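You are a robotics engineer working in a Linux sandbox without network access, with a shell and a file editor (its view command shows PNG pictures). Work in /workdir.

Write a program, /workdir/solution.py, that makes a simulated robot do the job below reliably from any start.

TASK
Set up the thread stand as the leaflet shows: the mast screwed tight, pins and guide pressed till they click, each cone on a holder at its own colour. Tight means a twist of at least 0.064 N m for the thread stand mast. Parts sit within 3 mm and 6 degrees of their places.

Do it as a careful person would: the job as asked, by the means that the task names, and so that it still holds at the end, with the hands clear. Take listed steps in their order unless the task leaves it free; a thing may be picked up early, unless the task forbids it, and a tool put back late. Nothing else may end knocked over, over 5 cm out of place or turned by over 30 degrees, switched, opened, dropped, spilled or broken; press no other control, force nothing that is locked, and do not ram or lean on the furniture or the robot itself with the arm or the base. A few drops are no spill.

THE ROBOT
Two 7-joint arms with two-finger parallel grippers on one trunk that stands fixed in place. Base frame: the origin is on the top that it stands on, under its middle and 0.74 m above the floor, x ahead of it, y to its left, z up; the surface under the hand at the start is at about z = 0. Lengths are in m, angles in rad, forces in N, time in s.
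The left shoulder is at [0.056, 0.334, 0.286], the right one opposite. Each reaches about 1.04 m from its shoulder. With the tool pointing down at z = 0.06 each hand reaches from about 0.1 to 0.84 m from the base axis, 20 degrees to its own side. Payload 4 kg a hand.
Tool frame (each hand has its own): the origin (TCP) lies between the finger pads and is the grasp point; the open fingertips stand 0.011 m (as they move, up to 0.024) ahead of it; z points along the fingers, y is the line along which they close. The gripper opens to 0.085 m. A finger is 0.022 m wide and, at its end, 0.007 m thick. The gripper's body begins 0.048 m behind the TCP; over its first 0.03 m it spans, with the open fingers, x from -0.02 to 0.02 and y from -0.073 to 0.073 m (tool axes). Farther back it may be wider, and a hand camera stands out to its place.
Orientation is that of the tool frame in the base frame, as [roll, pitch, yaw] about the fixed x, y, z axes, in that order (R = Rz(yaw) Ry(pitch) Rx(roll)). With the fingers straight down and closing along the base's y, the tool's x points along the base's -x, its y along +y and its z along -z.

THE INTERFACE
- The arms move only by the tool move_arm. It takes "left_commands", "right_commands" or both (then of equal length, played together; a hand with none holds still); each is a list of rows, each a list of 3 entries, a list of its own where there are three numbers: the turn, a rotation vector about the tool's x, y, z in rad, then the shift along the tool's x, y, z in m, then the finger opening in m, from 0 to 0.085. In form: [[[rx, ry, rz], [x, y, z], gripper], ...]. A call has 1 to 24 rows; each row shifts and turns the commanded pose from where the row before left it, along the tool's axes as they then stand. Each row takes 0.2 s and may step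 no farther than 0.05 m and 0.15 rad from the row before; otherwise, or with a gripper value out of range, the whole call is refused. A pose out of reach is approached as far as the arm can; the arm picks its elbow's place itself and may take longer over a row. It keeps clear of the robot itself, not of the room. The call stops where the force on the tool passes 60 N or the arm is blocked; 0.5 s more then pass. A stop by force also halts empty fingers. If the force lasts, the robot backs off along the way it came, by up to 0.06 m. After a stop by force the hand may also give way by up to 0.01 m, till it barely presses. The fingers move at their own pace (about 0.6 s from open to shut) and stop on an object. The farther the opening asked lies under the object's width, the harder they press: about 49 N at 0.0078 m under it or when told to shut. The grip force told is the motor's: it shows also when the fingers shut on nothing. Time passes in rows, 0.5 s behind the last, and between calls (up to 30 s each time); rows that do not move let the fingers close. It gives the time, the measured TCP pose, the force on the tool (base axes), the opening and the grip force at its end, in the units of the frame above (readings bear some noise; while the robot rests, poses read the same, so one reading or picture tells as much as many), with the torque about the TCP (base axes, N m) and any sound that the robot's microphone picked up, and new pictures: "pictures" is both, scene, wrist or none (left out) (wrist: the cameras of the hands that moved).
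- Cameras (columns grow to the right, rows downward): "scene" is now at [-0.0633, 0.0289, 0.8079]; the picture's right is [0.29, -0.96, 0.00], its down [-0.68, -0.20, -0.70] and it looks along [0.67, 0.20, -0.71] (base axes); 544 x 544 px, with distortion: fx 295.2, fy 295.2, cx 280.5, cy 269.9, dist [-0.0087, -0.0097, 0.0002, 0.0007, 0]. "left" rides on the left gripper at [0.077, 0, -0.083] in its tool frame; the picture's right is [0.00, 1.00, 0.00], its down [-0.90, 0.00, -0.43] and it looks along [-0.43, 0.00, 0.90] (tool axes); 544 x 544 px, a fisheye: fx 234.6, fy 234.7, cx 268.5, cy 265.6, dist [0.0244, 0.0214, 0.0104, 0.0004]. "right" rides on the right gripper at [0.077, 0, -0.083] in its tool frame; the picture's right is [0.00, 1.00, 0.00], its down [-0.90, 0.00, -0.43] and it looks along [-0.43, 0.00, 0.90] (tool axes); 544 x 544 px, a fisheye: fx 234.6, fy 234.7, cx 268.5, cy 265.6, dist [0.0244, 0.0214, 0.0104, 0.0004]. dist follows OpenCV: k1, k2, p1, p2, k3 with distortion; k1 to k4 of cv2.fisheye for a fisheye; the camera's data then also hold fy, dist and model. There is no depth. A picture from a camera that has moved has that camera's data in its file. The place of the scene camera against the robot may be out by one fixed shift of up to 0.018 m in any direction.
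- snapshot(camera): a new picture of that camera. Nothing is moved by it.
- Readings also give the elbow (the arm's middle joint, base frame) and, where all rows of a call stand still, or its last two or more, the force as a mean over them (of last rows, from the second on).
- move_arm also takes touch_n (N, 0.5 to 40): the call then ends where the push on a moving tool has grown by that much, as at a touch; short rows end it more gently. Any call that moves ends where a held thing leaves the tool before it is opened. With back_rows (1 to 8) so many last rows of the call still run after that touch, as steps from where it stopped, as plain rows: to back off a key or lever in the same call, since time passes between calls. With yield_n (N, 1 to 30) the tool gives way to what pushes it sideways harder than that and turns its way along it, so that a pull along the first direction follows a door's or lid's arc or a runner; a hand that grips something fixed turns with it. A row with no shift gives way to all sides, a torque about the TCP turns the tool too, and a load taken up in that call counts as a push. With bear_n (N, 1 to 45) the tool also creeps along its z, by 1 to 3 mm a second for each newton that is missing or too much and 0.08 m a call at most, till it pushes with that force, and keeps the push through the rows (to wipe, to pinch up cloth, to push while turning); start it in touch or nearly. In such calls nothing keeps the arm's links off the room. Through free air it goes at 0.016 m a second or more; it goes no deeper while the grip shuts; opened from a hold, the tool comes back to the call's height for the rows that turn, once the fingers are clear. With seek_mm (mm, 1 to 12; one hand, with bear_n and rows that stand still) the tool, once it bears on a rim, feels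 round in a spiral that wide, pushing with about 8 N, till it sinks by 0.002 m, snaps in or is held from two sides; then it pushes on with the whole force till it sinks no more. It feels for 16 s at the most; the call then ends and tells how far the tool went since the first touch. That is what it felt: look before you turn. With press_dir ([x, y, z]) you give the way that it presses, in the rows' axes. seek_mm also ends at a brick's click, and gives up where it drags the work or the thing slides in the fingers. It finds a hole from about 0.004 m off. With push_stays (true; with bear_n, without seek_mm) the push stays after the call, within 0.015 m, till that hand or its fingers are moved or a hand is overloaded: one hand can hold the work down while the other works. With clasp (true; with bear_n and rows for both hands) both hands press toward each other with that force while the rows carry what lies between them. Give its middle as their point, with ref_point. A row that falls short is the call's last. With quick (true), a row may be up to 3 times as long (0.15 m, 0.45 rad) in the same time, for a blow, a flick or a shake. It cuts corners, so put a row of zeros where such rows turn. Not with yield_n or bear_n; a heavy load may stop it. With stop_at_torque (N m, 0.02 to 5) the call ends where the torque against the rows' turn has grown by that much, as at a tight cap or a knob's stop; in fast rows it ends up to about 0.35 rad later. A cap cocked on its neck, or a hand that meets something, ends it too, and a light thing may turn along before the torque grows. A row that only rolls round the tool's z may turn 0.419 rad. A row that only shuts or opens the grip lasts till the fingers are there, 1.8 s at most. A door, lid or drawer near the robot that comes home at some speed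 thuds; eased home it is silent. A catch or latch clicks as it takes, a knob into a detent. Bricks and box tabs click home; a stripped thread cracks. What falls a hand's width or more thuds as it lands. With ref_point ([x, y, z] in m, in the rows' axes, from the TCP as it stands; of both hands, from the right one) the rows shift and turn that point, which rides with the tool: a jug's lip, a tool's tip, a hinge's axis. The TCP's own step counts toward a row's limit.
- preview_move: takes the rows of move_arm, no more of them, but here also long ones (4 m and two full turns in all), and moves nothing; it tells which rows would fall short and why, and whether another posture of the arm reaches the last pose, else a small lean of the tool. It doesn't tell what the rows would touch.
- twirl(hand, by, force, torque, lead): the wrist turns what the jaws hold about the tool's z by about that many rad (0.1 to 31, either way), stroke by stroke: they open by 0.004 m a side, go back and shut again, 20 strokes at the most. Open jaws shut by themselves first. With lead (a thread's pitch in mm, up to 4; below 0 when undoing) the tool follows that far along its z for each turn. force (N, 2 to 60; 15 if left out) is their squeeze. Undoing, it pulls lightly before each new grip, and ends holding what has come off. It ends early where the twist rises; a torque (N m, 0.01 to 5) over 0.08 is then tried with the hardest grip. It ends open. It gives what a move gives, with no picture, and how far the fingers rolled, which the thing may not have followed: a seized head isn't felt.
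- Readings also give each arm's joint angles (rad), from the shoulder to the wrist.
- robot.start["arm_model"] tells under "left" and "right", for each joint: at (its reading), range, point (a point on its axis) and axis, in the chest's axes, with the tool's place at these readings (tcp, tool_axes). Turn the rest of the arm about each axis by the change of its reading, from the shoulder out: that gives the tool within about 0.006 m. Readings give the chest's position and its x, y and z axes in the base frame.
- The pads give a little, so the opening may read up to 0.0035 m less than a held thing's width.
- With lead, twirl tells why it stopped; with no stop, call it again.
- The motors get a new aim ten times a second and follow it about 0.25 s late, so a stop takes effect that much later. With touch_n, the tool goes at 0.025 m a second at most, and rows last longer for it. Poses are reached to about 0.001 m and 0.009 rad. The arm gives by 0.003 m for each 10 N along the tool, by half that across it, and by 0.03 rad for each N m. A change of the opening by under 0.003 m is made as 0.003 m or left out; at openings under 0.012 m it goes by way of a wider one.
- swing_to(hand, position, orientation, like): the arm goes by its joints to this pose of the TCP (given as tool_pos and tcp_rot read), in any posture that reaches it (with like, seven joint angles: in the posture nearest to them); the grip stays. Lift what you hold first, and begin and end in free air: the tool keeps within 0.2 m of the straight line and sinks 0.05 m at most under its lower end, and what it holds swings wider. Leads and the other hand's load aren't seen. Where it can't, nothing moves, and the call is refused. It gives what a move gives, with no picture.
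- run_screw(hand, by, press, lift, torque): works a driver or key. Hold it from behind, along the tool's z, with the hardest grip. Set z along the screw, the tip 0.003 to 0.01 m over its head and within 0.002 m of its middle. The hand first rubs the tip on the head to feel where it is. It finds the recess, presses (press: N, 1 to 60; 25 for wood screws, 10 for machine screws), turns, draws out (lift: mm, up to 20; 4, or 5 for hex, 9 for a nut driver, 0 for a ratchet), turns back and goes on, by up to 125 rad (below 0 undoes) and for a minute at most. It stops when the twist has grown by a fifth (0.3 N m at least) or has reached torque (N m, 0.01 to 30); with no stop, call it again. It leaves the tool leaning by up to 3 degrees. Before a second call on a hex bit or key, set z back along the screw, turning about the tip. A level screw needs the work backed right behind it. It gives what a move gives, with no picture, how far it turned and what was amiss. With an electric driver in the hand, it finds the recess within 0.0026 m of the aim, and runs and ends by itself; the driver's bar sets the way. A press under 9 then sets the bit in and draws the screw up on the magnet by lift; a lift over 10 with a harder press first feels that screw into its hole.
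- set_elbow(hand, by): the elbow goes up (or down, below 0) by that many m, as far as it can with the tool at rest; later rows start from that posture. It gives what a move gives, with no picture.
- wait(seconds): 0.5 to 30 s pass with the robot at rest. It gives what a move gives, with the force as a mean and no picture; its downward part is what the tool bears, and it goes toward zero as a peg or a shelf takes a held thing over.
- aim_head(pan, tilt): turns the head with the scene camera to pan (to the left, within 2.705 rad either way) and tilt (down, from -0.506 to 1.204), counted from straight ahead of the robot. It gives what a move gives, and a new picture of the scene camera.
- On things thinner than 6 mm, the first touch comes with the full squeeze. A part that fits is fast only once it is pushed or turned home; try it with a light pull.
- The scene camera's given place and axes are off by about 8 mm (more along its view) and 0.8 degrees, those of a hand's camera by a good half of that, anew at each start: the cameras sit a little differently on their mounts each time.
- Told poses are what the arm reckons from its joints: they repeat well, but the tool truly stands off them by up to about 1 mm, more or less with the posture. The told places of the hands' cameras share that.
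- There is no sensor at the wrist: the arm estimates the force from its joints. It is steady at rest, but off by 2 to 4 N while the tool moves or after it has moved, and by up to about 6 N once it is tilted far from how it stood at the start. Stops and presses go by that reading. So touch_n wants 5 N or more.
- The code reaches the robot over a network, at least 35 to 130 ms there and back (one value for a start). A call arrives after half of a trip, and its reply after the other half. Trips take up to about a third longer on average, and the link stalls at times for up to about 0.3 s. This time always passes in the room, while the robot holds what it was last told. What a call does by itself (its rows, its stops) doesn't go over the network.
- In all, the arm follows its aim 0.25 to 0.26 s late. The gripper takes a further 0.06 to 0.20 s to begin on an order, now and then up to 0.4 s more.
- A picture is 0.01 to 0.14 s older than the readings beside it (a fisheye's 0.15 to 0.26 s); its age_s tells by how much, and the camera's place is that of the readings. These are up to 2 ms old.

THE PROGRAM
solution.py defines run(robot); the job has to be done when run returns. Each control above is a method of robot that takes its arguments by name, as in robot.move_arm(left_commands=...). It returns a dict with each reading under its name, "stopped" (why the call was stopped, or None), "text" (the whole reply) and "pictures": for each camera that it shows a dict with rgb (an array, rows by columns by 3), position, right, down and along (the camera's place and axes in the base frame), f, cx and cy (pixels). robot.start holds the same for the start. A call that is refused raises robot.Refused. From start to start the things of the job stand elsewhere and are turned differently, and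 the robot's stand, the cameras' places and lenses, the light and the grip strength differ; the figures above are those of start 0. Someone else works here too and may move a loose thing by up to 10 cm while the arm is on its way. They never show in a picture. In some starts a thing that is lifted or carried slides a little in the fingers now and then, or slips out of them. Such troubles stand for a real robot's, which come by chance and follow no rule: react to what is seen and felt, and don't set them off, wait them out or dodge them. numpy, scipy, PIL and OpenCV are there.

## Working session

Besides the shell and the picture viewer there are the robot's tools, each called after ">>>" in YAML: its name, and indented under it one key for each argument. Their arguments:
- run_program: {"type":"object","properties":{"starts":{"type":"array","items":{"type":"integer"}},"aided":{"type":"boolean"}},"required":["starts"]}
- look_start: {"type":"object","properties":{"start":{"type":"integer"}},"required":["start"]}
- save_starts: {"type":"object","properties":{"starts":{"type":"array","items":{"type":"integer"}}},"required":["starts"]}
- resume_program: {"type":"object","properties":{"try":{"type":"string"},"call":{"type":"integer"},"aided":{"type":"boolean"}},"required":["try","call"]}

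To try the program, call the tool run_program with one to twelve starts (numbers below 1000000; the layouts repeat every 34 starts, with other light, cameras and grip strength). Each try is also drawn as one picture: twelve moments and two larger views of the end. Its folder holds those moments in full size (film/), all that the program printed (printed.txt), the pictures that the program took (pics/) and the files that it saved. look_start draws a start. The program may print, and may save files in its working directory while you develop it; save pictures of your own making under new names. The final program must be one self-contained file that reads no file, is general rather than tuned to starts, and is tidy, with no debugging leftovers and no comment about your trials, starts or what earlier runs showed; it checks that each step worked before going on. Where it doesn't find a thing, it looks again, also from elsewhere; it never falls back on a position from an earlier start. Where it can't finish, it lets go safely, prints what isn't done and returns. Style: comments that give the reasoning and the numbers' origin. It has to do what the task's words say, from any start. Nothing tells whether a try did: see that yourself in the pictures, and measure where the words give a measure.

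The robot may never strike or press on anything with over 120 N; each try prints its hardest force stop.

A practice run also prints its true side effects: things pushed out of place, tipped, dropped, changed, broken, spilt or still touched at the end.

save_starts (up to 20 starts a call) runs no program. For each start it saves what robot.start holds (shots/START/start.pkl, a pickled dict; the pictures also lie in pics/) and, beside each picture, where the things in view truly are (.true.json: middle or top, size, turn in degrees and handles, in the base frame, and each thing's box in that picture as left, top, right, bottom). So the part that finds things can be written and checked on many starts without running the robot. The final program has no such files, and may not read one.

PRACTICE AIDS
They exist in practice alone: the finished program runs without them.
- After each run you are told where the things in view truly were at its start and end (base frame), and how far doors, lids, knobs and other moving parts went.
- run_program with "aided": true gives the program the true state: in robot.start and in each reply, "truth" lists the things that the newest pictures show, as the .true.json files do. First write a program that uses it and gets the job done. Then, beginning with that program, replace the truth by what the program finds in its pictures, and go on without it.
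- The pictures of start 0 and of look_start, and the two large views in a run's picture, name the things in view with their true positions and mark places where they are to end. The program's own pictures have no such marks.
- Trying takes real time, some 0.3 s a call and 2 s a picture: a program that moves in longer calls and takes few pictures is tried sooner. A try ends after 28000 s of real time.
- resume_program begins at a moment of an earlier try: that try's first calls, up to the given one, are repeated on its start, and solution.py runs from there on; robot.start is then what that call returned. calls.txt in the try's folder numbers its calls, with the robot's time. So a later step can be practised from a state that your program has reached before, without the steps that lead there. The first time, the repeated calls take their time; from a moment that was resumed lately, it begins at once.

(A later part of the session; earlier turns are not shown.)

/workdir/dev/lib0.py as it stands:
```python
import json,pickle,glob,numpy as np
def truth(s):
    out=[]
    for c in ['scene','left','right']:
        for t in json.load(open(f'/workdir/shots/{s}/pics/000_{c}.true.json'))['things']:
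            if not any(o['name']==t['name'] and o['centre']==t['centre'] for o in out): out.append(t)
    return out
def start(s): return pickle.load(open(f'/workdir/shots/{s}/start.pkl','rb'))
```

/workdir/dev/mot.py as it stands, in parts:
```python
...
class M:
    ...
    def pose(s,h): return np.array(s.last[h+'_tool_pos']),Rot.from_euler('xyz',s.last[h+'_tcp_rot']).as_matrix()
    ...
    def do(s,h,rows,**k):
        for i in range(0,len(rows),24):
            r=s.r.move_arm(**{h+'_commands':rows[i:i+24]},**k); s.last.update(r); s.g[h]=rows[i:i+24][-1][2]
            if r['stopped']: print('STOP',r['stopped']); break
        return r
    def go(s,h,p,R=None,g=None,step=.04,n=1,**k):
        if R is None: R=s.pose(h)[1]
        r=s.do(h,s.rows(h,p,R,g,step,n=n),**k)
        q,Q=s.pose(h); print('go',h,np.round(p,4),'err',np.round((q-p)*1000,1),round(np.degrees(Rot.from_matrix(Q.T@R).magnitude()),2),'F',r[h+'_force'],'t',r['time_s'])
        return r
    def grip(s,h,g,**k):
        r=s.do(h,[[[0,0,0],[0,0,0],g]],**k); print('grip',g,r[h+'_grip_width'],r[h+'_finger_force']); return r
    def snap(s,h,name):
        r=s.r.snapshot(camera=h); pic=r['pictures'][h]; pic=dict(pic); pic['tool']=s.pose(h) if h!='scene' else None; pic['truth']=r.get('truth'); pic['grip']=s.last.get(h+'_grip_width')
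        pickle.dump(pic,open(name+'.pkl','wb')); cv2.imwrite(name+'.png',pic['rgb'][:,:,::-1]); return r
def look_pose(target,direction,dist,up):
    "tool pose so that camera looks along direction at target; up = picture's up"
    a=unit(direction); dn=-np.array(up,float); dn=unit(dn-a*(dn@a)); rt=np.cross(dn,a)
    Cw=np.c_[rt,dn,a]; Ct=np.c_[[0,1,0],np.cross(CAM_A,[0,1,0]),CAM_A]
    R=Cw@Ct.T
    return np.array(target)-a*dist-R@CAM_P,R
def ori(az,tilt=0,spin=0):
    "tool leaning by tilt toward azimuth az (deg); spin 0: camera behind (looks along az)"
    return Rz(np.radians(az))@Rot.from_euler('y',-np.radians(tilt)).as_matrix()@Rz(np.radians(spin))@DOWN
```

View /workdir/dev/a.png

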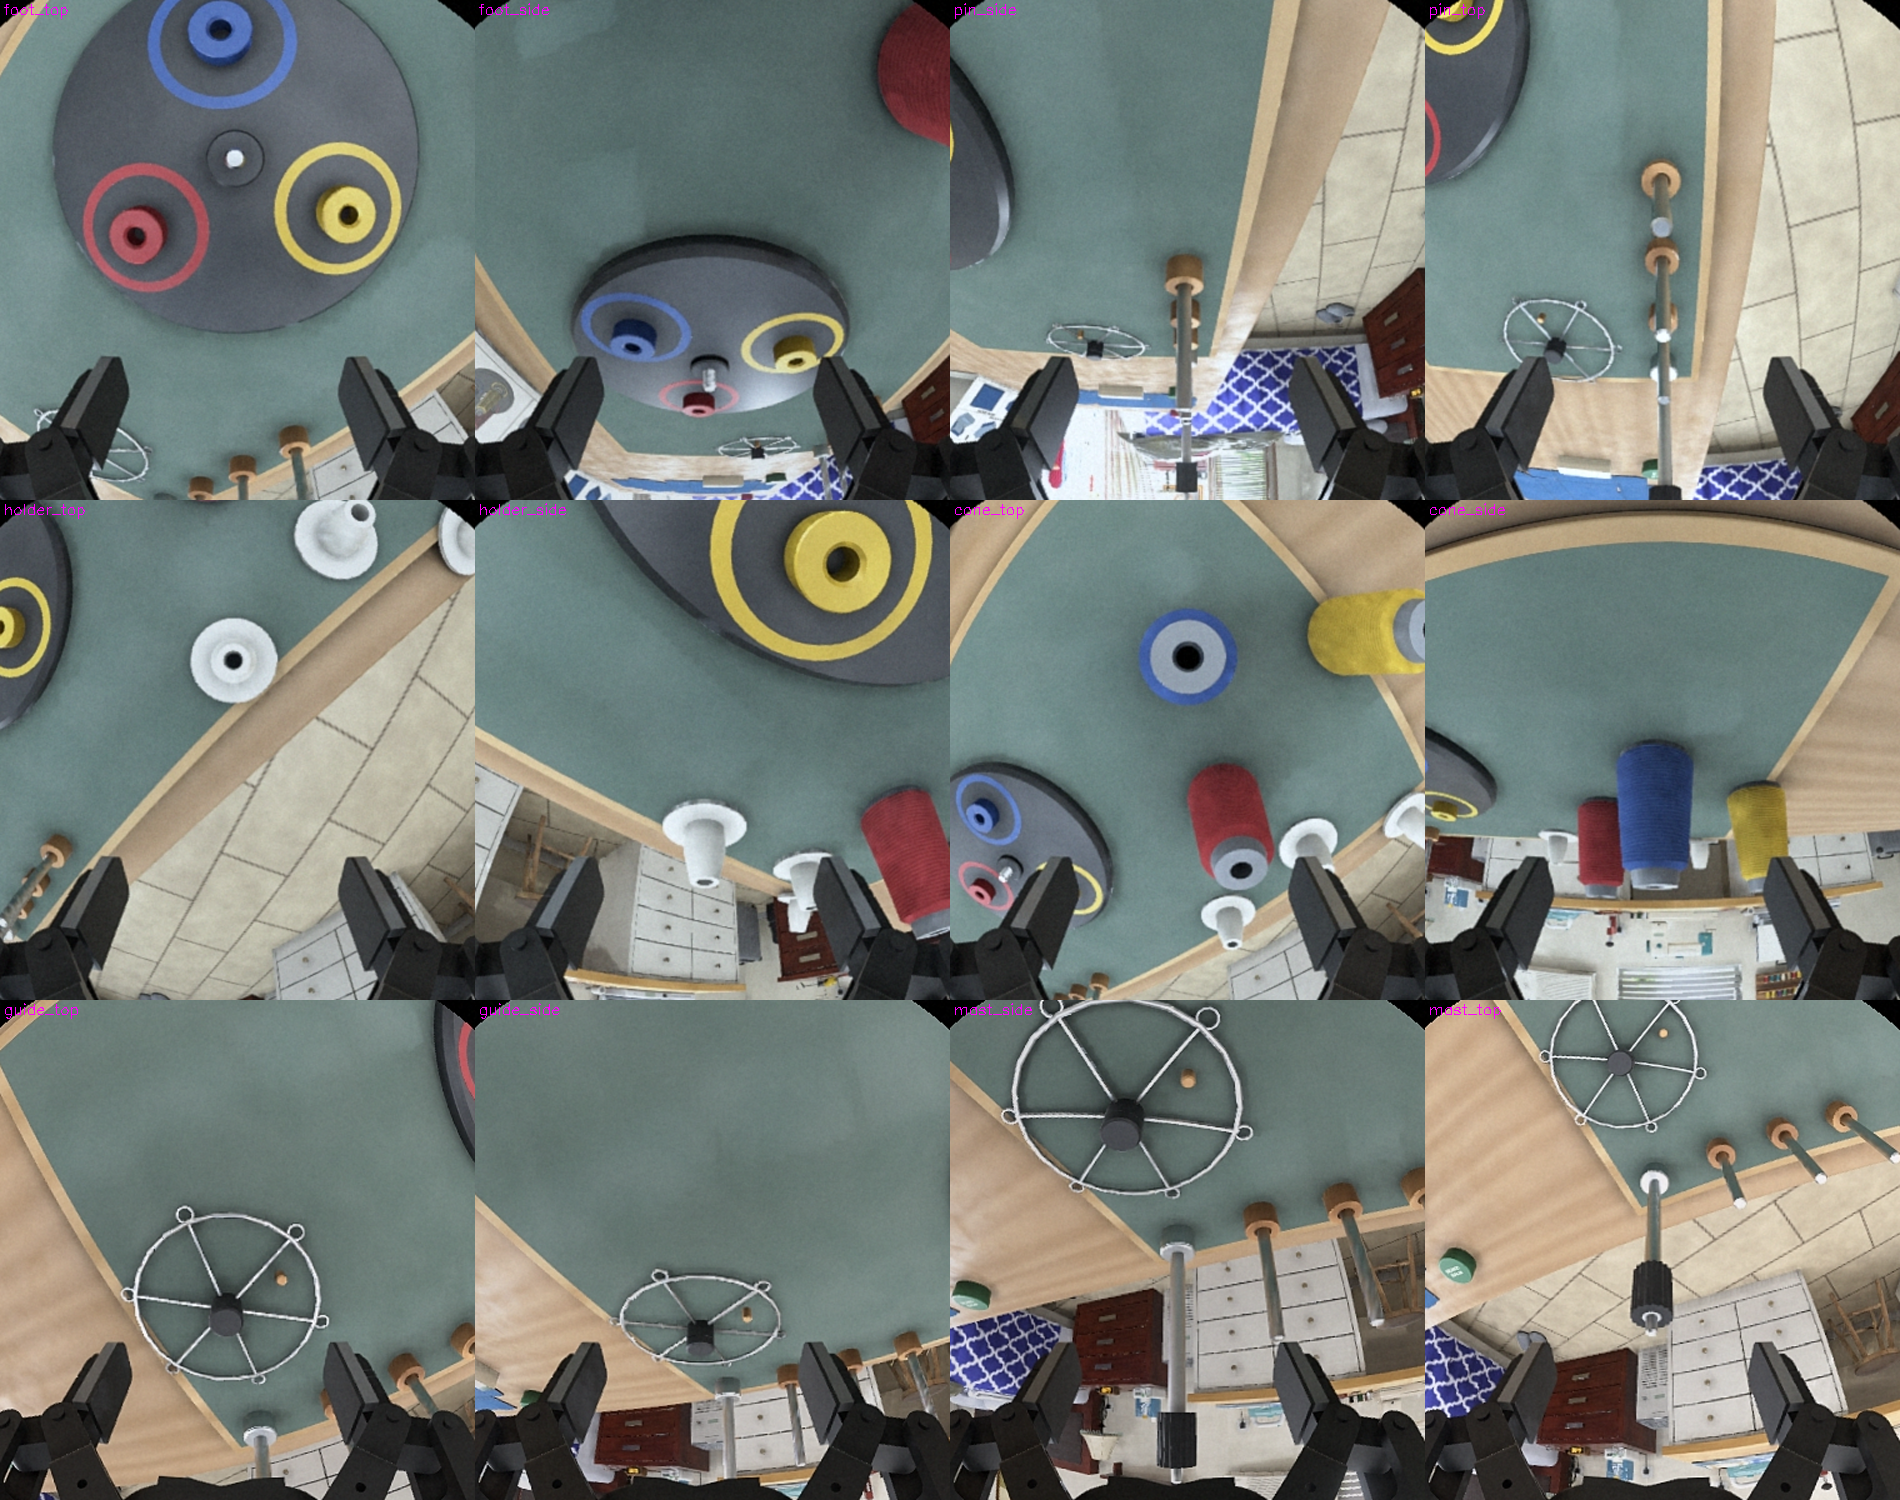

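```bash
cd /workdir; cat > dev/cam.py <<'E'
import numpy as np,cv2,pickle
from scipy.spatial.transform import Rotation as Rot
def unit(v): v=np.asarray(v,float); return v/np.linalg.norm(v,axis=-1,keepdims=True)
class Cam:
    def __init__(s,pic,err=np.zeros(6)):
        s.pic=pic; s.rgb=pic['rgb']; R=np.c_[pic['right'],pic['down'],pic['along']]; u,_,v=np.linalg.svd(R); R=u@v
        s.p=pic['position']+R@err[:3]; s.R=R@Rot.from_rotvec(err[3:]).as_matrix()
        s.f=np.array([pic['f'],pic['fy']]); s.c=np.array([pic['cx'],pic['cy']]); s.k=np.array(pic['dist']); s.fish=pic['model']=='fisheye'
    def proj(s,P):
        q=(np.asarray(P)-s.p)@s.R; r=np.hypot(q[...,0],q[...,1])+1e-12
        if s.fish:
            t=np.arctan2(r,q[...,2]); t2=t*t; k=s.k
            return q[...,:2]*(t*(1+t2*(k[0]+t2*(k[1]+t2*(k[2]+t2*k[3]))))/r)[...,None]*s.f+s.c
        x=q[...,:2]/q[...,2:]; r2=(x*x).sum(-1)[...,None]; return x*(1+r2*(s.k[0]+r2*s.k[1]))*s.f+s.c
    def ray(s,uv):
        x=(np.asarray(uv,float)-s.c)/s.f; d=np.linalg.norm(x,axis=-1)+1e-12; t=d.copy(); k=s.k
        if s.fish:
            for _ in range(12):
                t2=t*t; t=t-(t*(1+t2*(k[0]+t2*(k[1]+t2*(k[2]+t2*k[3]))))-d)/(1+t2*(3*k[0]+t2*(5*k[1]+t2*(7*k[2]+t2*9*k[3]))))
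        else:
            for _ in range(8): t=d/(1+t*t*(k[0]+t*t*k[1]))
            t=np.arctan(t)
        return np.concatenate([x*(np.sin(t)/d)[...,None],np.cos(t)[...,None]],-1)@s.R.T
    def onz(s,uv,z):
        r=s.ray(uv); return s.p+r*((z-s.p[2])/r[...,2])[...,None]
    def warp(s,P): 
        uv=s.proj(P).astype(np.float32); return cv2.remap(s.rgb,uv[...,0],uv[...,1],cv2.INTER_CUBIC)
def load(f): return pickle.load(open(f,'rb'))
def sideview(c,xy,z0,z1,w,ppm=8000):
    "rectify on the vertical plane through xy facing the camera, with mm grid ticks"
    d=unit(np.r_[np.array(xy)-c.p[:2],0]); t=np.array([d[1],-d[0],0])
    u=np.arange(-w,w,1/ppm); z=np.arange(z1,z0,-1/ppm)
    P=np.r_[xy,0]+u[None,:,None]*t+z[:,None,None]*np.array([0,0,1.])
    im=c.warp(P).copy()
    for zz in np.arange(np.ceil(z0*200)/200,z1,.005):
        y=int((z1-zz)*ppm); cv2.line(im,(0,y),(8,y),(255,0,255)); cv2.putText(im,'%d'%round(zz*1000),(10,y+4),0,.35,(255,0,255))
    for uu in np.arange(-np.floor(w*200)/200,w,.005):
        x=int((uu+w)*ppm); cv2.line(im,(x,0),(x,12 if abs(uu)<1e-6 else 6),(255,0,255))
    return im
def hcat(ims):
    H=max(i.shape[0] for i in ims); return np.hstack([np.pad(i,((0,H-i.shape[0]),(0,4),(0,0))) for i in ims])
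E
cd dev; cat > cal0.py <<'E'
from cam import *
from scipy.optimize import least_squares
from scipy.ndimage import map_coordinates
D='../runs/006_start0/'
pics=[load(D+n+'.pkl') for n in ('foot_top','foot_top2','foot_side','holder_side','cone_top','holder_top')]
# ring outer/inner edges, boss top outer, hole
def model(x):
    cx,cy,a,Rr,ro,ri,zt,rb,zb,rh=x
    out=[]
    for k,col in enumerate('byr'):
        an=a+[0,-1,1][k]*2*np.pi/3
        c=np.array([cx+Rr*np.cos(an),cy+Rr*np.sin(an)])
        out+= [(c,ro,zt,col,1),(c,ri,zt,col,-1),(c,rb,zb,col,2),(c,rh,zb,col,-2)]
    return out
def score(rgb,col):
    r,g,b=[rgb[...,i].astype(float) for i in range(3)]
    return {'b':b-r,'y':(r+g)/2-b,'r':r-g}[col]
c=Cam(pics[0]);
for uv in [(256,54),(359,202),(189,219),(268,157)]: print(c.onz(uv,.031))
x=np.array([.469,.041,np.radians(186),.052,.028,.0235,.021,.012,.031,.0045]); e=np.zeros(6)
th=np.linspace(0,2*np.pi,60,endpoint=False); U=np.c_[np.cos(th),np.sin(th)]
for it,w in enumerate([14,10,6,3,2,2,2]):
    obs=[]
    for i,p in enumerate(pics):
        cam=Cam(p,e)
        for j,(cc,r,z,col,sg) in enumerate(model(x)):
            if abs(sg)==2 and it<3: continue
            P=np.c_[cc+r*U,np.full(60,z)]; uv=cam.proj(P); n=cam.proj(P+np.c_[U*1e-4,np.zeros(60)])-uv; t=cam.proj(P+np.c_[-U[:,1]*1e-4,U[:,0]*1e-4,np.zeros(60)])-uv; t=unit(t); n=unit(n-t*(n*t).sum(1)[:,None])
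            s=np.arange(-w-1,w+1.01,.25); Q=uv[:,None]+n[:,None]*s[None,:,None]
            v=map_coordinates(score(p['rgb'],col),[Q[...,1],Q[...,0]],order=3); g=-np.sign(sg)*(v[:,8:]-v[:,:-8]); k=g.argmax(1); ok=(g.max(1)>25)&(k>0)&(k<g.shape[1]-1)
            if sg==2: ok&=((cam.p[:2]-cc)@U.T<r)
            if sg==-2: ok&=((cam.p[:2]-cc)@U.T>0)
            obs.append((i,j,ok,uv+n*s[4:-4][k][:,None],n))
    def res(v):
        cams=[Cam(p,v[10:]) for p in pics]; M=model(v[:10]); out=[]
        for i,j,ok,q,n in obs:
            cc,r,z,_,_=M[j]; out.append(((cams[i].proj(np.c_[cc+r*U,np.full(60,z)])-q)*n).sum(1)[ok])
        return np.concatenate(out+[v[10:13]/.01,v[13:]/.02,(v[7:10]-[.012,.031,.0045])/.01])
    r=least_squares(res,np.r_[x,e],loss='soft_l1',f_scale=.3,x_scale='jac'); x,e=r.x[:10],r.x[10:]
    print(np.round(x,5),np.round(e,5),np.median(abs(r.fun)),len(r.fun))
np.save('e0L.npy',e)
L=lambda n:Cam(load(D+n+'.pkl'),e); Rr=lambda n:Cam(load(D+n+'.pkl'))
cv2.imwrite('a.png',hcat([sideview(L('foot_side'),x[:2],0,.05,.025),sideview(L('pin_side'),(.653,.084),0,.1,.018),sideview(L('holder_side'),(.523,.225),0,.055,.03),sideview(L('cone_side'),(.32,.188),0,.1,.03),sideview(Rr('guide_side'),(.687,-.086),0,.04,.02),sideview(Rr('mast_side'),(.77,-.032),0,.05,.018),sideview(Rr('mast_side'),(.77,-.032),.1,.18,.018)])[:,:,::-1])
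E
python3 cal0.py
```

```text
[0.41139364 0.03413748 0.031     ]
[0.48868526 0.0906966  0.031     ]
[ 0.49887702 -0.00459757  0.031     ]
[0.46639993 0.04009978 0.031     ]
[0.46877 0.04125 3.24829 0.05197 0.03032 0.02504 0.01774 0.012   0.031
 0.0045 ] [ 0.00078 -0.00354  0.01098 -0.00937  0.00188 -0.00026] 0.46261657681831186 1618
[0.4686  0.04122 3.24771 0.05196 0.03057 0.02527 0.01724 0.012   0.031
 0.0045 ] [ 0.00062 -0.00421  0.01159 -0.0112   0.00168  0.0003 ] 0.35253982763302955 1640
[0.46863 0.0412  3.24782 0.05196 0.03057 0.02527 0.01727 0.012   0.031
 0.0045 ] [ 0.00061 -0.0042   0.01158 -0.01129  0.00173  0.00024] 0.27565131186994546 1637
[0.46866 0.04117 3.24799 0.0519  0.03057 0.02527 0.01715 0.01199 0.02827
 0.0041 ] [ 0.00059 -0.00415  0.01179 -0.0109   0.0018   0.00031] 0.3759882666686689 2131
[0.46864 0.04114 3.24742 0.05193 0.03058 0.02526 0.01733 0.01211 0.02789
 0.00415] [ 0.00057 -0.00401  0.01156 -0.01052  0.00156  0.00033] 0.39239330150072793 2294
[0.46869 0.04116 3.2477  0.05194 0.03058 0.02526 0.0173  0.01212 0.02777
 0.00416] [ 0.00063 -0.00398  0.01157 -0.01033  0.00155  0.00022] 0.42273596327597057 2330
[0.46885 0.04118 3.24771 0.05196 0.03057 0.02526 0.01752 0.01209 0.02793
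 0.00413] [ 0.00075 -0.00369  0.01141 -0.00986  0.00152  0.0001 ] 0.36779731568103985 2316
```

View /workdir/dev/a.png

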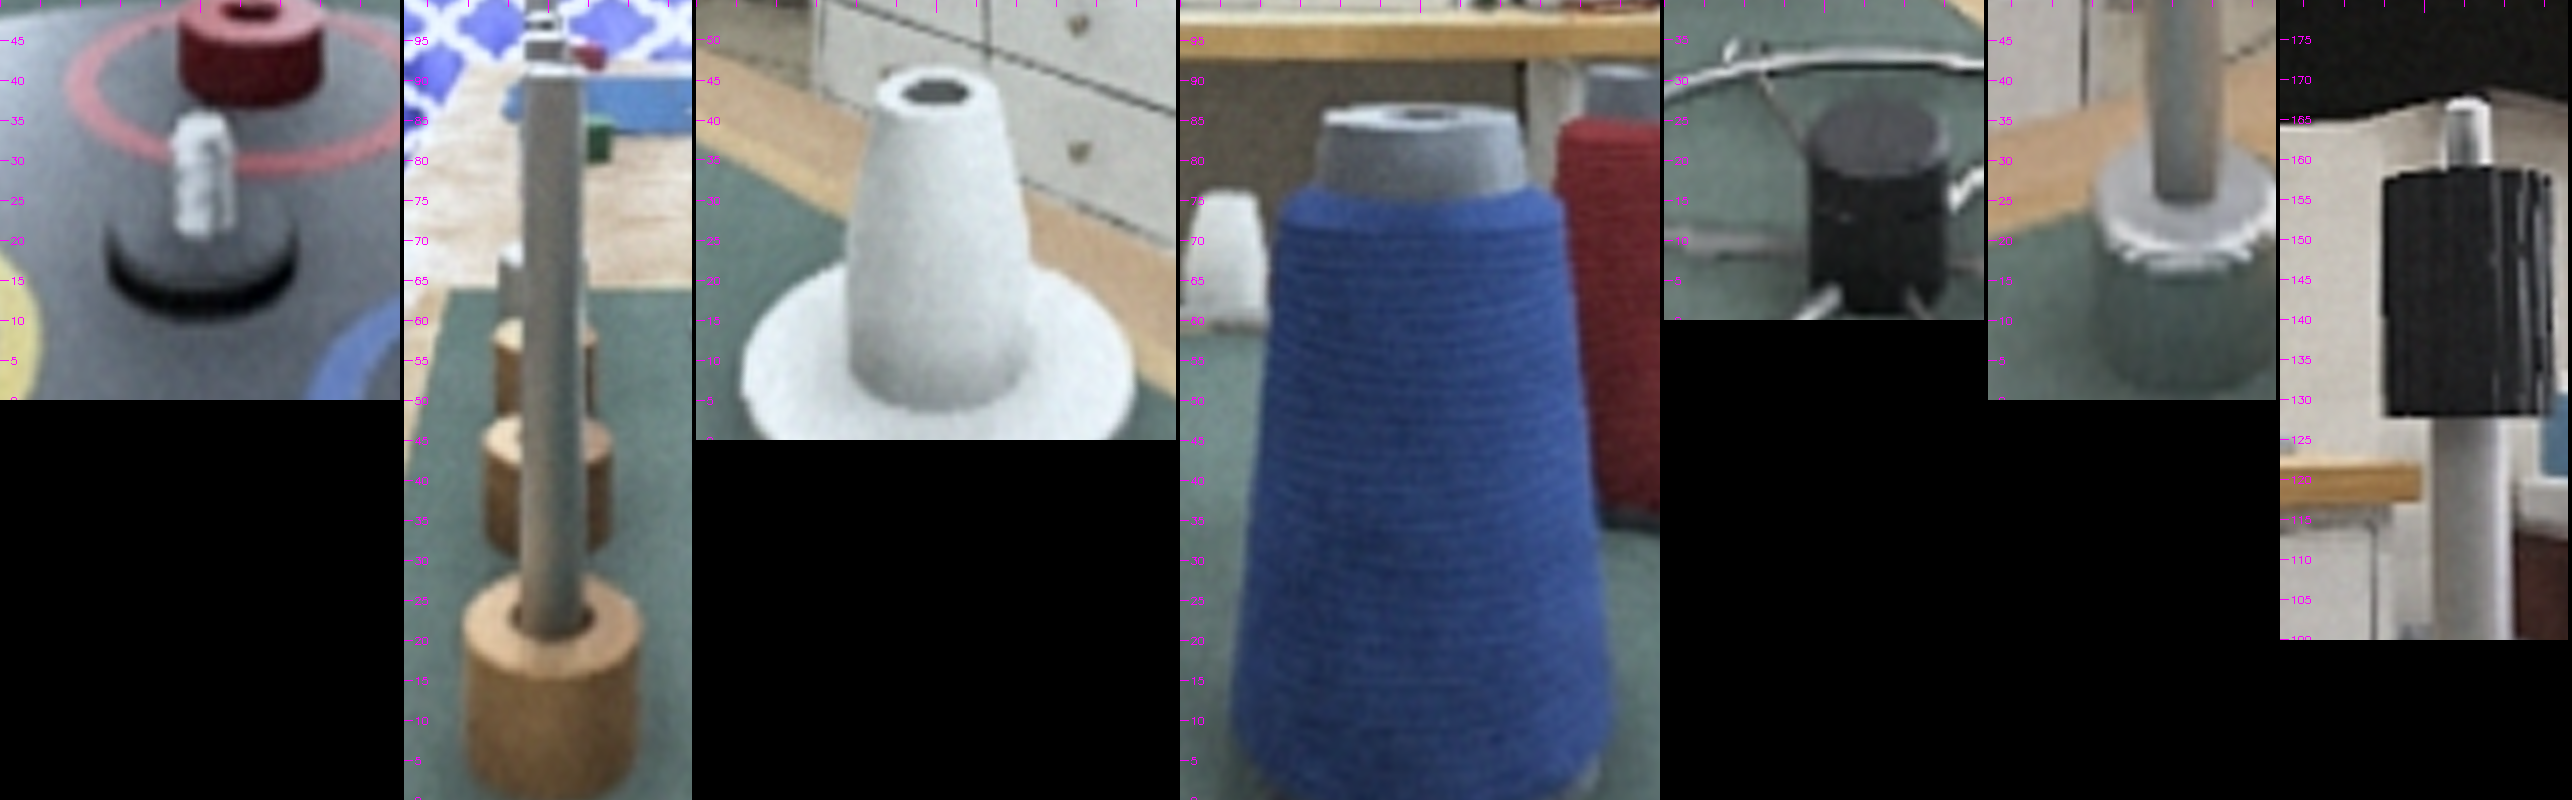

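```bash
cd /workdir; cat dev/mot.py > solution.py; cat >> solution.py <<'E'
def run(robot):
    m=M(robot)
    T=robot.start['truth']; 
    T=T['things'] if isinstance(T,dict) else T
    get=lambda n:[np.array(t['centre']) for t in T if n in t['name']]
    m.go('right',[.5,-.2,.3],ori(0))
    # side view of right hand
    p,R=look_pose([.5,-.2,.42],[0,-1,-.1],.3,[0,0,1])
    m.go('left',[.5,.3,.35]); m.go('left',p,R); robot.wait(seconds=.5)
    pickle.dump(m.pose('right'),open('rp0.pkl','wb')); m.snap('left','hand_x')
    m.go('right',[.5,-.2,.3],ori(90)); robot.wait(seconds=.5)
    pickle.dump(m.pose('right'),open('rp1.pkl','wb')); m.snap('left','hand_y')
    m.grip('right',0.008); robot.wait(seconds=.5); m.snap('left','hand_y2')
    m.grip('right',0.05)
    m.go('left',[.45,.3,.35],ori(0))
    m.go('right',[.5,-.2,.3],ori(0))
    for d in ([0,0,0],[0,0,0],[.0003,0,0],[.0003,0,0],[.0003,0,0],[0,.0005,0],[0,.0005,0],[-.001,0,0],[0,0,.001],[0,0,.001],[0,-.002,0]):
        r=m.do('right',[[[0,0,0],d,.05]]); print(d,r['right_tool_pos'],r['right_tcp_rot'],r['right_force'],r['time_s'])
    r=robot.wait(seconds=1); print(r['right_tool_pos'])
    mast=get('mast')[0]; foot=get('foot')[0]
    m.go('right',[*mast[:2],.22]); m.go('right',[*mast[:2],.22]); m.go('right',[*mast[:2],.148]); m.go('right',[*mast[:2],.148]); m.grip('right',0)
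    m.go('right',[*mast[:2],.20],step=.01); m.snap('right','mast_up')
    m.go('right',[*foot[:2],.20]); m.go('right',[*foot[:2],.182]);m.go('right',[*foot[:2],.182]); m.snap('right','mast_over')
    for i in range(12):
        r=m.do('right',[[[0,0,0],[0,0,.001],0]]); print(r['right_tool_pos'],r['right_force'],r['right_moment'])
        if r['right_force'][2]>8: break
    print(r['text'])
    m.snap('right','mast_on')
E
python3 - <<'E'
import sys; sys.path.insert(0,'/workdir/dev')
from lib0 import *
print([(t['name'],t['centre'],t['yaw']) for t in truth(20)])
E
```

```text
[('thread stand foot', [0.44, -0.086, 0.023], 85.0), ('cone holder', [0.619, 0.015, 0.027], 106.0), ('red thread cone', [0.507, 0.057, 0.048], 93.0), ('cone holder', [0.646, 0.131, 0.027], 167.0), ('yellow thread cone', [0.543, 0.209, 0.048], 90.0), ('cone holder', [0.628, 0.241, 0.027], 170.0), ('blue thread cone', [0.44, 0.189, 0.048], 62.0), ('thread stand mast', [0.623, -0.306, 0.089], 90.0), ('spool pin', [0.624, -0.141, 0.052], 90.0), ('spool pin', [0.624, -0.194, 0.052], 90.0), ('spool pin', [0.624, -0.247, 0.052], 90.0), ('thread guide', [0.522, -0.251, 0.018], 90.0), ('thread stand project board', [0.494, -0.041, 0.013], 90.0), ('thread stand leaflet', [0.161, -0.024, 0.133], 90.0)]
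```

>>> run_program:
  starts: [20]
  aided: true

```text
start 20: the program ran to its end; ended at 55 s after 50 calls; force stops 0; side effects: ts mast is still touched; picture: runs/007_start20/film.png
truly, at the start (base frame, m): thread stand foot middle [0.44, -0.086, 0.023], turned 85.0 degrees; cone holder middle [0.619, 0.015, 0.027], turned 106.0 degrees; red thread cone middle [0.507, 0.057, 0.048], turned 93.0 degrees; cone holder middle [0.646, 0.131, 0.027], turned 167.0 degrees; yellow thread cone middle [0.543, 0.209, 0.048], turned 90.0 degrees; cone holder middle [0.628, 0.241, 0.027], turned 170.0 degrees; blue thread cone middle [0.44, 0.189, 0.048], turned 62.0 degrees; thread stand mast middle [0.623, -0.306, 0.089], turned 90.0 degrees; spool pin middle [0.624, -0.141, 0.052], turned 90.0 degrees; spool pin middle [0.624, -0.194, 0.052], turned 90.0 degrees; spool pin middle [0.624, -0.247, 0.052], turned 90.0 degrees; thread guide middle [0.522, -0.251, 0.018], turned 90.0 degrees; thread stand project board middle [0.494, -0.041, 0.013], turned 90.0 degrees; thread stand leaflet middle [0.161, -0.024, 0.133], turned 90.0 degrees
truly, at the end (base frame, m): thread stand foot middle [0.44, -0.086, 0.023], turned 85.0 degrees; cone holder middle [0.619, 0.015, 0.027], turned 106.0 degrees; red thread cone middle [0.507, 0.057, 0.048], turned 93.0 degrees; cone holder middle [0.646, 0.131, 0.027], turned 167.0 degrees; yellow thread cone middle [0.543, 0.209, 0.048], turned 90.0 degrees; cone holder middle [0.628, 0.241, 0.027], turned 170.0 degrees; blue thread cone middle [0.44, 0.189, 0.048], turned 62.0 degrees; thread stand mast middle [0.44, -0.086, 0.11], turned 90.0 degrees; spool pin middle [0.624, -0.247, 0.052],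 turned 90.0 degrees; thread guide middle [0.522, -0.251, 0.018], turned 90.0 degrees; thread stand project board middle [0.494, -0.041, 0.013], turned 90.0 degrees; thread stand leaflet middle [0.161, -0.024, 0.133], turned 90.0 degrees
truly, parts that move: blue gift box right front ear turns from 90 (shut) to 0 (open) degrees: -0 at the start, -0 to -0 on the way, -0 at the end
.001] [0.4999, -0.1994, 0.2991] [3.135, 0.003, -3.14] [2.9, 0.0, 0.9] 29.6
[0, 0, 0.001] [0.4999, -0.1993, 0.298] [3.135, 0.002, -3.14] [2.2, 0.7, 0.9] 30.5
[0, -0.002, 0] [0.4998, -0.2007, 0.298] [3.135, 0.003, -3.14] [2.0, 0.8, 0.9] 31.3
[0.4998, -0.2007, 0.298]
go right [ 0.623 -0.306  0.22 ] err [ 0.1 -1.6  0.3] 0.33 F [3.0, 0.6, -0.7] t 34.6
go right [ 0.623 -0.306  0.22 ] err [-0.3  1.  -0.1] 0.51 F [3.4, -1.1, -1.4] t 35.4
go right [ 0.623 -0.306  0.148] err [ 0.1 -0.5  0. ] 0.0 F [2.3, 0.8, 0.4] t 36.4
go right [ 0.623 -0.306  0.148] err [-0.1 -0.2  0.3] 0.0 F [2.1, 0.1, 0.1] t 37.3
grip 0 0.0218 43.7
go right [ 0.623 -0.306  0.2  ] err [0.1 0.2 0.3] 0.0 F [1.0, -0.3, -2.2] t 40.8
go right [ 0.44  -0.086  0.2  ] err [0.2 0.3 1.2] 0.11 F [2.9, -1.7, -1.6] t 43.4
go right [ 0.44  -0.086  0.182] err [ 0.2  0.2 -0.8] 0.11 F [1.6, -0.7, 0.1] t 44.2
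go right [ 0.44  -0.086  0.182] err [ 0.1 -0.2  0.4] 0.0 F [1.5, -0.4, -0.9] t 45.0
[0.4402, -0.0863, 0.1812] [2.0, -0.3, 0.0] [0.16, 0.28, 0.06]
[0.4402, -0.0863, 0.181] [1.9, -0.3, -0.2] [0.15, 0.27, 0.06]
[0.4402, -0.0863, 0.1796] [1.6, -0.9, 0.0] [0.24, 0.27, 0.09]
[0.4402, -0.0862, 0.1782] [0.8, -0.7, -0.5] [0.23, 0.12, 0.11]
[0.4401, -0.0862, 0.178] [0.9, -0.8, -0.5] [0.24, 0.13, 0.11]
[0.4402, -0.0863, 0.1766] [0.9, -0.5, -0.8] [0.22, 0.08, 0.13]
[0.4401, -0.0861, 0.1752] [0.9, -0.9, -0.8] [0.3, 0.05, 0.15]
[0.4402, -0.0865, 0.174] [1.3, -0.6, -0.8] [0.28, 0.13, 0.13]
[0.4402, -0.0865, 0.1738] [1.4, -0.6, -0.9] [0.28, 0.16, 0.13]
[0.44, -0.0864, 0.1725] [1.3, -0.4, -1.3] [0.18, 0.14, 0.17]
[0.4401, -0.0863, 0.1714] [1.3, -0.8, -1.3] [0.23, 0.12, 0.19]
[0.4396, -0.0866, 0.1697] [-0.3, -0.3, -1.6] [0.12, 0.03, 0.13]
time_s: 55.2
left_tool_pos: [0.4486, 0.2998, 0.349]
left_tcp_rot: [-3.14, -0.009, -3.138]
left_force: [1.2, -2.0, 2.5]
left_moment: [0.45, 0.04, 0.12]
left_grip_width: 0.085
left_finger_force: 0.1
left_joint angles: [-0.672, 0.347, -1.054, 1.482, 0.297, 1.494, 2.758]
left_elbow: [0.163, 0.423, 0.6833]
right_tool_pos: [0.4396, -0.0866, 0.1697]
right_tcp_rot: [3.14, 0.002, -3.14]
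right_force: [-0.3, -0.3, -1.6]
right_moment: [0.12, 0.03, 0.13]
right_grip_width: 0.0218
right_finger_force: 43.5
right_joint angles: [-0.162, 1.018, -1.492, 1.679, 1.028, 1.445, 1.682]
right_elbow: [0.408, -0.3979, 0.512]
right joints allow a turn about the tool's z of: [6.283, -1.571]
chest position: [-0.0002, 0.0, 0.2858]
chest axes: [[1.0, 0.0, 0.0], [0.0, 1.0, 0.0], [0.0, 0.0, 1.0]]
head pan, tilt: [0.049, 0.77]
```

```bash
cd /workdir/dev; grep -A12 -m1 '^\[0, 0, 0\]' ../runs/007_start20/printed.txt; cat > hv.py <<'E'
from cam import *
D='../runs/007_start20/'
ims=[]
for n,rp,ax in (('hand_x','rp0',0),('hand_y','rp1',1),('hand_y2','rp1',1)):
    c=Cam(load(D+n+'.pkl')); p,R=load(D+rp+'.pkl'); ppm=2200
    u=np.arange(-.13,.13,1/ppm); z=np.arange(-.3,.04,1/ppm)
    im=c.warp(p+u[None,:,None]*R[:,ax]+z[:,None,None]*R[:,2]).copy()
    for zz in np.arange(-.3,.04,.02):
        y=int((zz+.3)*ppm); cv2.putText(im,'%d'%round(zz*1000),(0,y+4),0,.35,(255,0,255))
        for uu in np.arange(-.12,.13,.02): cv2.circle(im,(int((uu+.13)*ppm),y),2 if abs(uu)<1e-6 else 1,(255,0,255),-1)
    ims.append(im)
cv2.imwrite('a.png',hcat(ims)[:,:,::-1])
E
python3 hv.py
```

```text
[0, 0, 0] [0.4999, -0.2003, 0.3003] [3.135, 0.002, -3.14] [2.6, -0.7, 0.5] 23.0
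[0, 0, 0] [0.4999, -0.2003, 0.3003] [3.135, 0.002, -3.14] [2.6, -0.7, 0.3] 23.8
[0.0003, 0, 0] [0.4999, -0.2003, 0.3003] [3.135, 0.002, -3.14] [2.7, -0.5, 0.3] 24.6
[0.0003, 0, 0] [0.4999, -0.2003, 0.3003] [3.135, 0.002, -3.14] [2.7, -0.6, 0.4] 25.5
[0.0003, 0, 0] [0.4989, -0.2005, 0.3005] [3.135, 0.003, -3.14] [2.6, -0.6, 0.5] 26.3
[0, 0.0005, 0] [0.499, -0.1993, 0.3005] [3.135, 0.002, -3.14] [2.1, -0.8, 1.1] 27.1
[0, 0.0005, 0] [0.4989, -0.1993, 0.3005] [3.135, 0.003, -3.14] [2.1, -0.8, 1.1] 28.0
[-0.001, 0, 0] [0.4999, -0.1995, 0.3003] [3.135, 0.002, -3.14] [2.9, -0.6, 0.3] 28.8
[0, 0, 0.001] [0.4999, -0.1994, 0.2991] [3.135, 0.003, -3.14] [2.9, 0.0, 0.9] 29.6
[0, 0, 0.001] [0.4999, -0.1993, 0.298] [3.135, 0.002, -3.14] [2.2, 0.7, 0.9] 30.5
[0, -0.002, 0] [0.4998, -0.2007, 0.298] [3.135, 0.003, -3.14] [2.0, 0.8, 0.9] 31.3
[0.4998, -0.2007, 0.298]
go right [ 0.623 -0.306  0.22 ] err [ 0.1 -1.6  0.3] 0.33 F [3.0, 0.6, -0.7] t 34.6
```

View /workdir/dev/a.png

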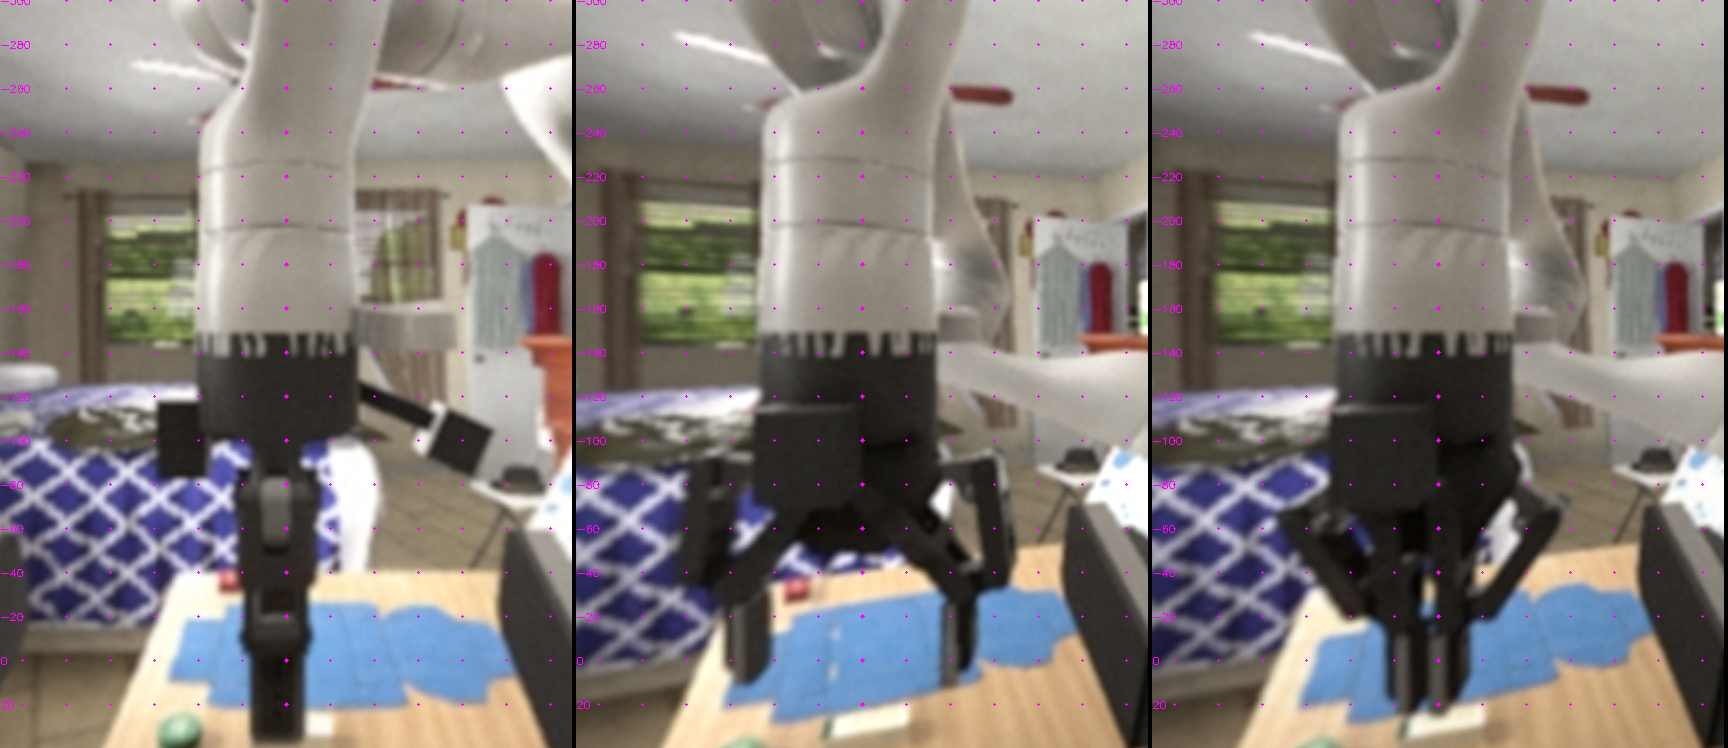

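```bash
cd /workdir; cat dev/mot.py > solution.py; cat >> solution.py <<'E'
def run(robot):
    m=M(robot)
    def tr(r):
        T=r.get('truth') or []
        T=T['things'] if isinstance(T,dict) else T
        print('  TRUTH',[(t['name'][-5:],t['centre'],t['yaw'],t['tilt']) for t in T if 'mast' in t['name'] or 'foot' in t['name']])
    def short(r): print({k:v for k,v in r.items() if k.startswith('right_') and 'joint ' not in k and 'elbow' not in k or not k.startswith(('left','right','chest','head','text','truth','pictures'))})
    for i in range(12):
        r=m.do('right',[[[0,0,0],[0,0,.001],0]]); print(r['right_tool_pos'],r['right_force'],r['right_moment'])
        if r['right_force'][2]>4: break
    tr(robot.snapshot(camera='scene'))
    m.grip('right',.04); robot.wait(seconds=2)
    tr(robot.snapshot(camera='scene')); m.snap('right','free')
    for i in range(3):
        r=robot.twirl(hand='right',by=6.28,force=15,lead=1.25); m.last.update(r); short(r)
        tr(robot.snapshot(camera='scene'))
    print(r['text'])
E
```

```text
(no output)
```

>>> resume_program:
  try: "runs/007_start20"
  call: 49
  aided: true

```text
start 20: the program ran to its end; ended at 140 s after 14 calls; force stops 0; side effects: none; picture: runs/008_start20/film.png
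truly, at the start (base frame, m): thread stand foot middle [0.44, -0.086, 0.023], turned 85.0 degrees; cone holder middle [0.619, 0.015, 0.027], turned 106.0 degrees; red thread cone middle [0.507, 0.057, 0.048], turned 93.0 degrees; cone holder middle [0.646, 0.131, 0.027], turned 167.0 degrees; yellow thread cone middle [0.543, 0.209, 0.048], turned 90.0 degrees; cone holder middle [0.628, 0.241, 0.027], turned 170.0 degrees; blue thread cone middle [0.44, 0.189, 0.048], turned 62.0 degrees; thread stand mast middle [0.623, -0.306, 0.089], turned 90.0 degrees; spool pin middle [0.624, -0.141, 0.052], turned 90.0 degrees; spool pin middle [0.624, -0.194, 0.052], turned 90.0 degrees; spool pin middle [0.624, -0.247, 0.052], turned 90.0 degrees; thread guide middle [0.522, -0.251, 0.018], turned 90.0 degrees; thread stand project board middle [0.494, -0.041, 0.013], turned 90.0 degrees; thread stand leaflet middle [0.161, -0.024, 0.133], turned 90.0 degrees
truly, at the end (base frame, m): thread stand foot middle [0.44, -0.086, 0.023], turned 85.0 degrees; cone holder middle [0.619, 0.015, 0.027], turned 106.0 degrees; red thread cone middle [0.507, 0.057, 0.048], turned 93.0 degrees; cone holder middle [0.646, 0.131, 0.027], turned 167.0 degrees; yellow thread cone middle [0.543, 0.209, 0.048], turned 90.0 degrees; cone holder middle [0.628, 0.241, 0.027], turned 170.0 degrees; blue thread cone middle [0.44, 0.189, 0.048], turned 62.0 degrees; thread stand mast middle [0.44, -0.086, 0.106], turned 90.0 degrees; spool pin middle [0.624, -0.141, 0.052], turned 90.0 degrees; spool pin middle [0.624, -0.194, 0.052], turned 90.0 degrees; spool pin middle [0.624, -0.247, 0.052], turned 90.0 degrees; thread guide middle [0.522, -0.251, 0.018], turned 90.0 degrees; thread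 stand project board middle [0.494, -0.041, 0.013], turned 90.0 degrees; thread stand leaflet middle [0.161, -0.024, 0.133], turned 90.0 degrees
truly, parts that move: blue gift box right front ear turns from 90 (shut) to 0 (open) degrees: -0 at the start, -0 to -0 on the way, -0 at the end
[0.4397, -0.0867, 0.1696] [0.0, -0.8, 0.1] [0.14, 0.03, 0.1]
[0.4397, -0.0867, 0.1696] [0.0, -1.0, 2.6] [0.15, 0.03, 0.12]
[0.4397, -0.0867, 0.1696] [-0.3, -1.2, 4.7] [0.12, 0.05, 0.11]
  TRUTH [(' foot', [0.44, -0.086, 0.023], 85.0, 0), (' mast', [0.44, -0.086, 0.11], 90.0, 0)]
grip 0.04 0.0402 0.0
  TRUTH [(' foot', [0.44, -0.086, 0.023], 85.0, 0), (' mast', [0.44, -0.086, 0.11], 90.0, 0)]
{'stopped': None, 'time_s': 84.8, 'right_tool_pos': [0.44, -0.0867, 0.1682], 'right_tcp_rot': [-3.138, -0.004, 0.005], 'right_force': [3.2, -0.5, -1.6], 'right_mean force': [3.15, -0.55, -1.69], 'right_moment': [0.21, 0.31, 0.03], 'right_grip_width': 0.032, 'right_finger_force': 0.1, 'fingers rolled': 6.283, 'strokes': 3}
  TRUTH [(' foot', [0.44, -0.086, 0.023], 85.0, 0), (' mast', [0.44, -0.086, 0.109], 90.0, 0)]
{'stopped': None, 'time_s': 108.3, 'right_tool_pos': [0.4398, -0.0866, 0.1672], 'right_tcp_rot': [-3.138, -0.002, -3.133], 'right_force': [1.7, -2.2, 0.2], 'right_mean force': [1.76, -2.16, 0.29], 'right_moment': [0.54, 0.28, -0.04], 'right_grip_width': 0.032, 'right_finger_force': 0.0, 'fingers rolled': 6.283, 'strokes': 3}
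  TRUTH [(' foot', [0.44, -0.086, 0.023], 85.0, 0), (' mast', [0.44, -0.086, 0.108], 90.0, 0)]
{'stopped': None, 'time_s': 139.8, 'right_tool_pos': [0.4401, -0.0866, 0.1663], 'right_tcp_rot': [-3.141, 0.0, -3.134], 'right_force': [1.7, -0.1, -1.1], 'right_mean force': [1.45, 0.0, -0.94], 'right_moment': [0.16, 0.32, 0.07], 'right_grip_width': 0.032, 'right_finger_force': 0.1, 'fingers rolled': 6.283, 'strokes': 3}
  TRUTH [(' foot', [0.44, -0.086, 0.023], 85.0, 0), (' mast', [0.44, -0.086, 0.106], 90.0, 0)]
time_s: 139.8
left_tool_pos: [0.4486, 0.2997, 0.3492]
left_tcp_rot: [-3.14, -0.009, -3.138]
left_force: [1.1, -2.3, 2.2]
left_mean force: [1.04, -2.25, 2.22]
left_moment: [0.5, 0.02, 0.14]
left_grip_width: 0.085
left_finger_force: 0.0
left_joint angles: [-0.672, 0.347, -1.054, 1.482, 0.297, 1.494, 2.758]
left_elbow: [0.163, 0.423, 0.6831]
right_tool_pos: [0.4401, -0.0866, 0.1663]
right_tcp_rot: [-3.141, 0.0, -3.134]
right_force: [1.7, -0.1, -1.1]
right_mean force: [1.45, 0.0, -0.94]
right_moment: [0.16, 0.32, 0.07]
right_grip_width: 0.032
right_finger_force: 0.1
right_joint angles: [1.26, 0.7, 1.131, 1.735, -0.688, 1.164, -3.06]
right_elbow: [0.153, -0.0699, 0.6039]
chest position: [-0.0002, 0.0, 0.2858]
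chest axes: [[1.0, 0.0, 0.0], [0.0, 1.0, 0.0], [0.0, 0.0, 1.0]]
head pan, tilt: [0.049, 0.77]
fingers rolled: 6.283
strokes: 3
```

```bash
cd /workdir; cat >> dev/mot.py <<'E'
def tr(r,names):
    T=r.get('truth') or []
    T=T['things'] if isinstance(T,dict) else T
    print('  TRUTH',[(t['name'][-6:],t['centre'],t['yaw'],t['tilt']) for t in T if any(n in t['name'] for n in names)])
def short(r,h='right'): print({k.replace(h+'_',''):v for k,v in r.items() if k.startswith(h+'_') and 'joint ' not in k and 'elbow' not in k and 'mean' not in k or not k.startswith(('left','right','chest','head','text','truth','pictures'))})
E
cat dev/mot.py > solution.py; cat >> solution.py <<'E'
def run(robot):
    m=M(robot)
    for i in range(5):
        r=robot.twirl(hand='right',by=6.28,force=15,lead=1.25,torque=0.08); m.last.update(r); short(r)
        tr(robot.snapshot(camera='scene'),['mast','foot'])
        if r['stopped'] or r['fingers rolled']<6: break
    print(r['text'][-400:])
E
```

```text
(no output)
```

>>> resume_program:
  try: "runs/008_start20"
  call: 62
  aided: true

```text
start 20: the program ran to its end; ended at 178 s after 2 calls; force stops 0; side effects: none; picture: runs/009_start20/film.png
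truly, at the start (base frame, m): thread stand foot middle [0.44, -0.086, 0.023], turned 85.0 degrees; cone holder middle [0.619, 0.015, 0.027], turned 106.0 degrees; red thread cone middle [0.507, 0.057, 0.048], turned 93.0 degrees; cone holder middle [0.646, 0.131, 0.027], turned 167.0 degrees; yellow thread cone middle [0.543, 0.209, 0.048], turned 90.0 degrees; cone holder middle [0.628, 0.241, 0.027], turned 170.0 degrees; blue thread cone middle [0.44, 0.189, 0.048], turned 62.0 degrees; thread stand mast middle [0.623, -0.306, 0.089], turned 90.0 degrees; spool pin middle [0.624, -0.141, 0.052], turned 90.0 degrees; spool pin middle [0.624, -0.194, 0.052], turned 90.0 degrees; spool pin middle [0.624, -0.247, 0.052], turned 90.0 degrees; thread guide middle [0.522, -0.251, 0.018], turned 90.0 degrees; thread stand project board middle [0.494, -0.041, 0.013], turned 90.0 degrees; thread stand leaflet middle [0.161, -0.024, 0.133], turned 90.0 degrees
truly, at the end (base frame, m): thread stand foot middle [0.44, -0.086, 0.023], turned 85.0 degrees; cone holder middle [0.619, 0.015, 0.027], turned 106.0 degrees; red thread cone middle [0.507, 0.057, 0.048], turned 93.0 degrees; cone holder middle [0.646, 0.131, 0.027], turned 167.0 degrees; yellow thread cone middle [0.543, 0.209, 0.048], turned 90.0 degrees; cone holder middle [0.628, 0.241, 0.027], turned 170.0 degrees; blue thread cone middle [0.44, 0.189, 0.048], turned 62.0 degrees; thread stand mast middle [0.44, -0.086, 0.105], turned 99.0 degrees; spool pin middle [0.624, -0.141, 0.052], turned 90.0 degrees; spool pin middle [0.624, -0.194, 0.052], turned 90.0 degrees; spool pin middle [0.624, -0.247, 0.052], turned 90.0 degrees; thread guide middle [0.522, -0.251, 0.018], turned 90.0 degrees; thread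 stand project board middle [0.494, -0.041, 0.013], turned 90.0 degrees; thread stand leaflet middle [0.161, -0.024, 0.133], turned 90.0 degrees
{'stopped': 'the twist at the wrist rose to the torque asked for', 'time_s': 177.8, 'tool_pos': [0.4399, -0.087, 0.1656], 'tcp_rot': [3.136, 0.002, -1.939], 'force': [1.5, -0.7, -0.6], 'moment': [0.26, 0.19, 0.04], 'grip_width': 0.032, 'finger_force': 0.0, 'fingers rolled': 5.603, 'strokes': 4}
  TRUTH [('d foot', [0.44, -0.086, 0.023], 85.0, 0), ('d mast', [0.44, -0.086, 0.105], 99.0, 0)]
.26, 0.19, 0.04]
right_grip_width: 0.032
right_finger_force: 0.0
right_joint angles: [1.033, 0.55, 0.707, 1.726, -0.415, 1.021, -2.115]
right_elbow: [0.1799, -0.1419, 0.642]
chest position: [-0.0002, 0.0, 0.2858]
chest axes: [[1.0, 0.0, 0.0], [0.0, 1.0, 0.0], [0.0, 0.0, 1.0]]
head pan, tilt: [0.049, 0.77]
fingers rolled: 5.603
strokes: 4
stopped: the twist at the wrist rose to the torque asked for
```

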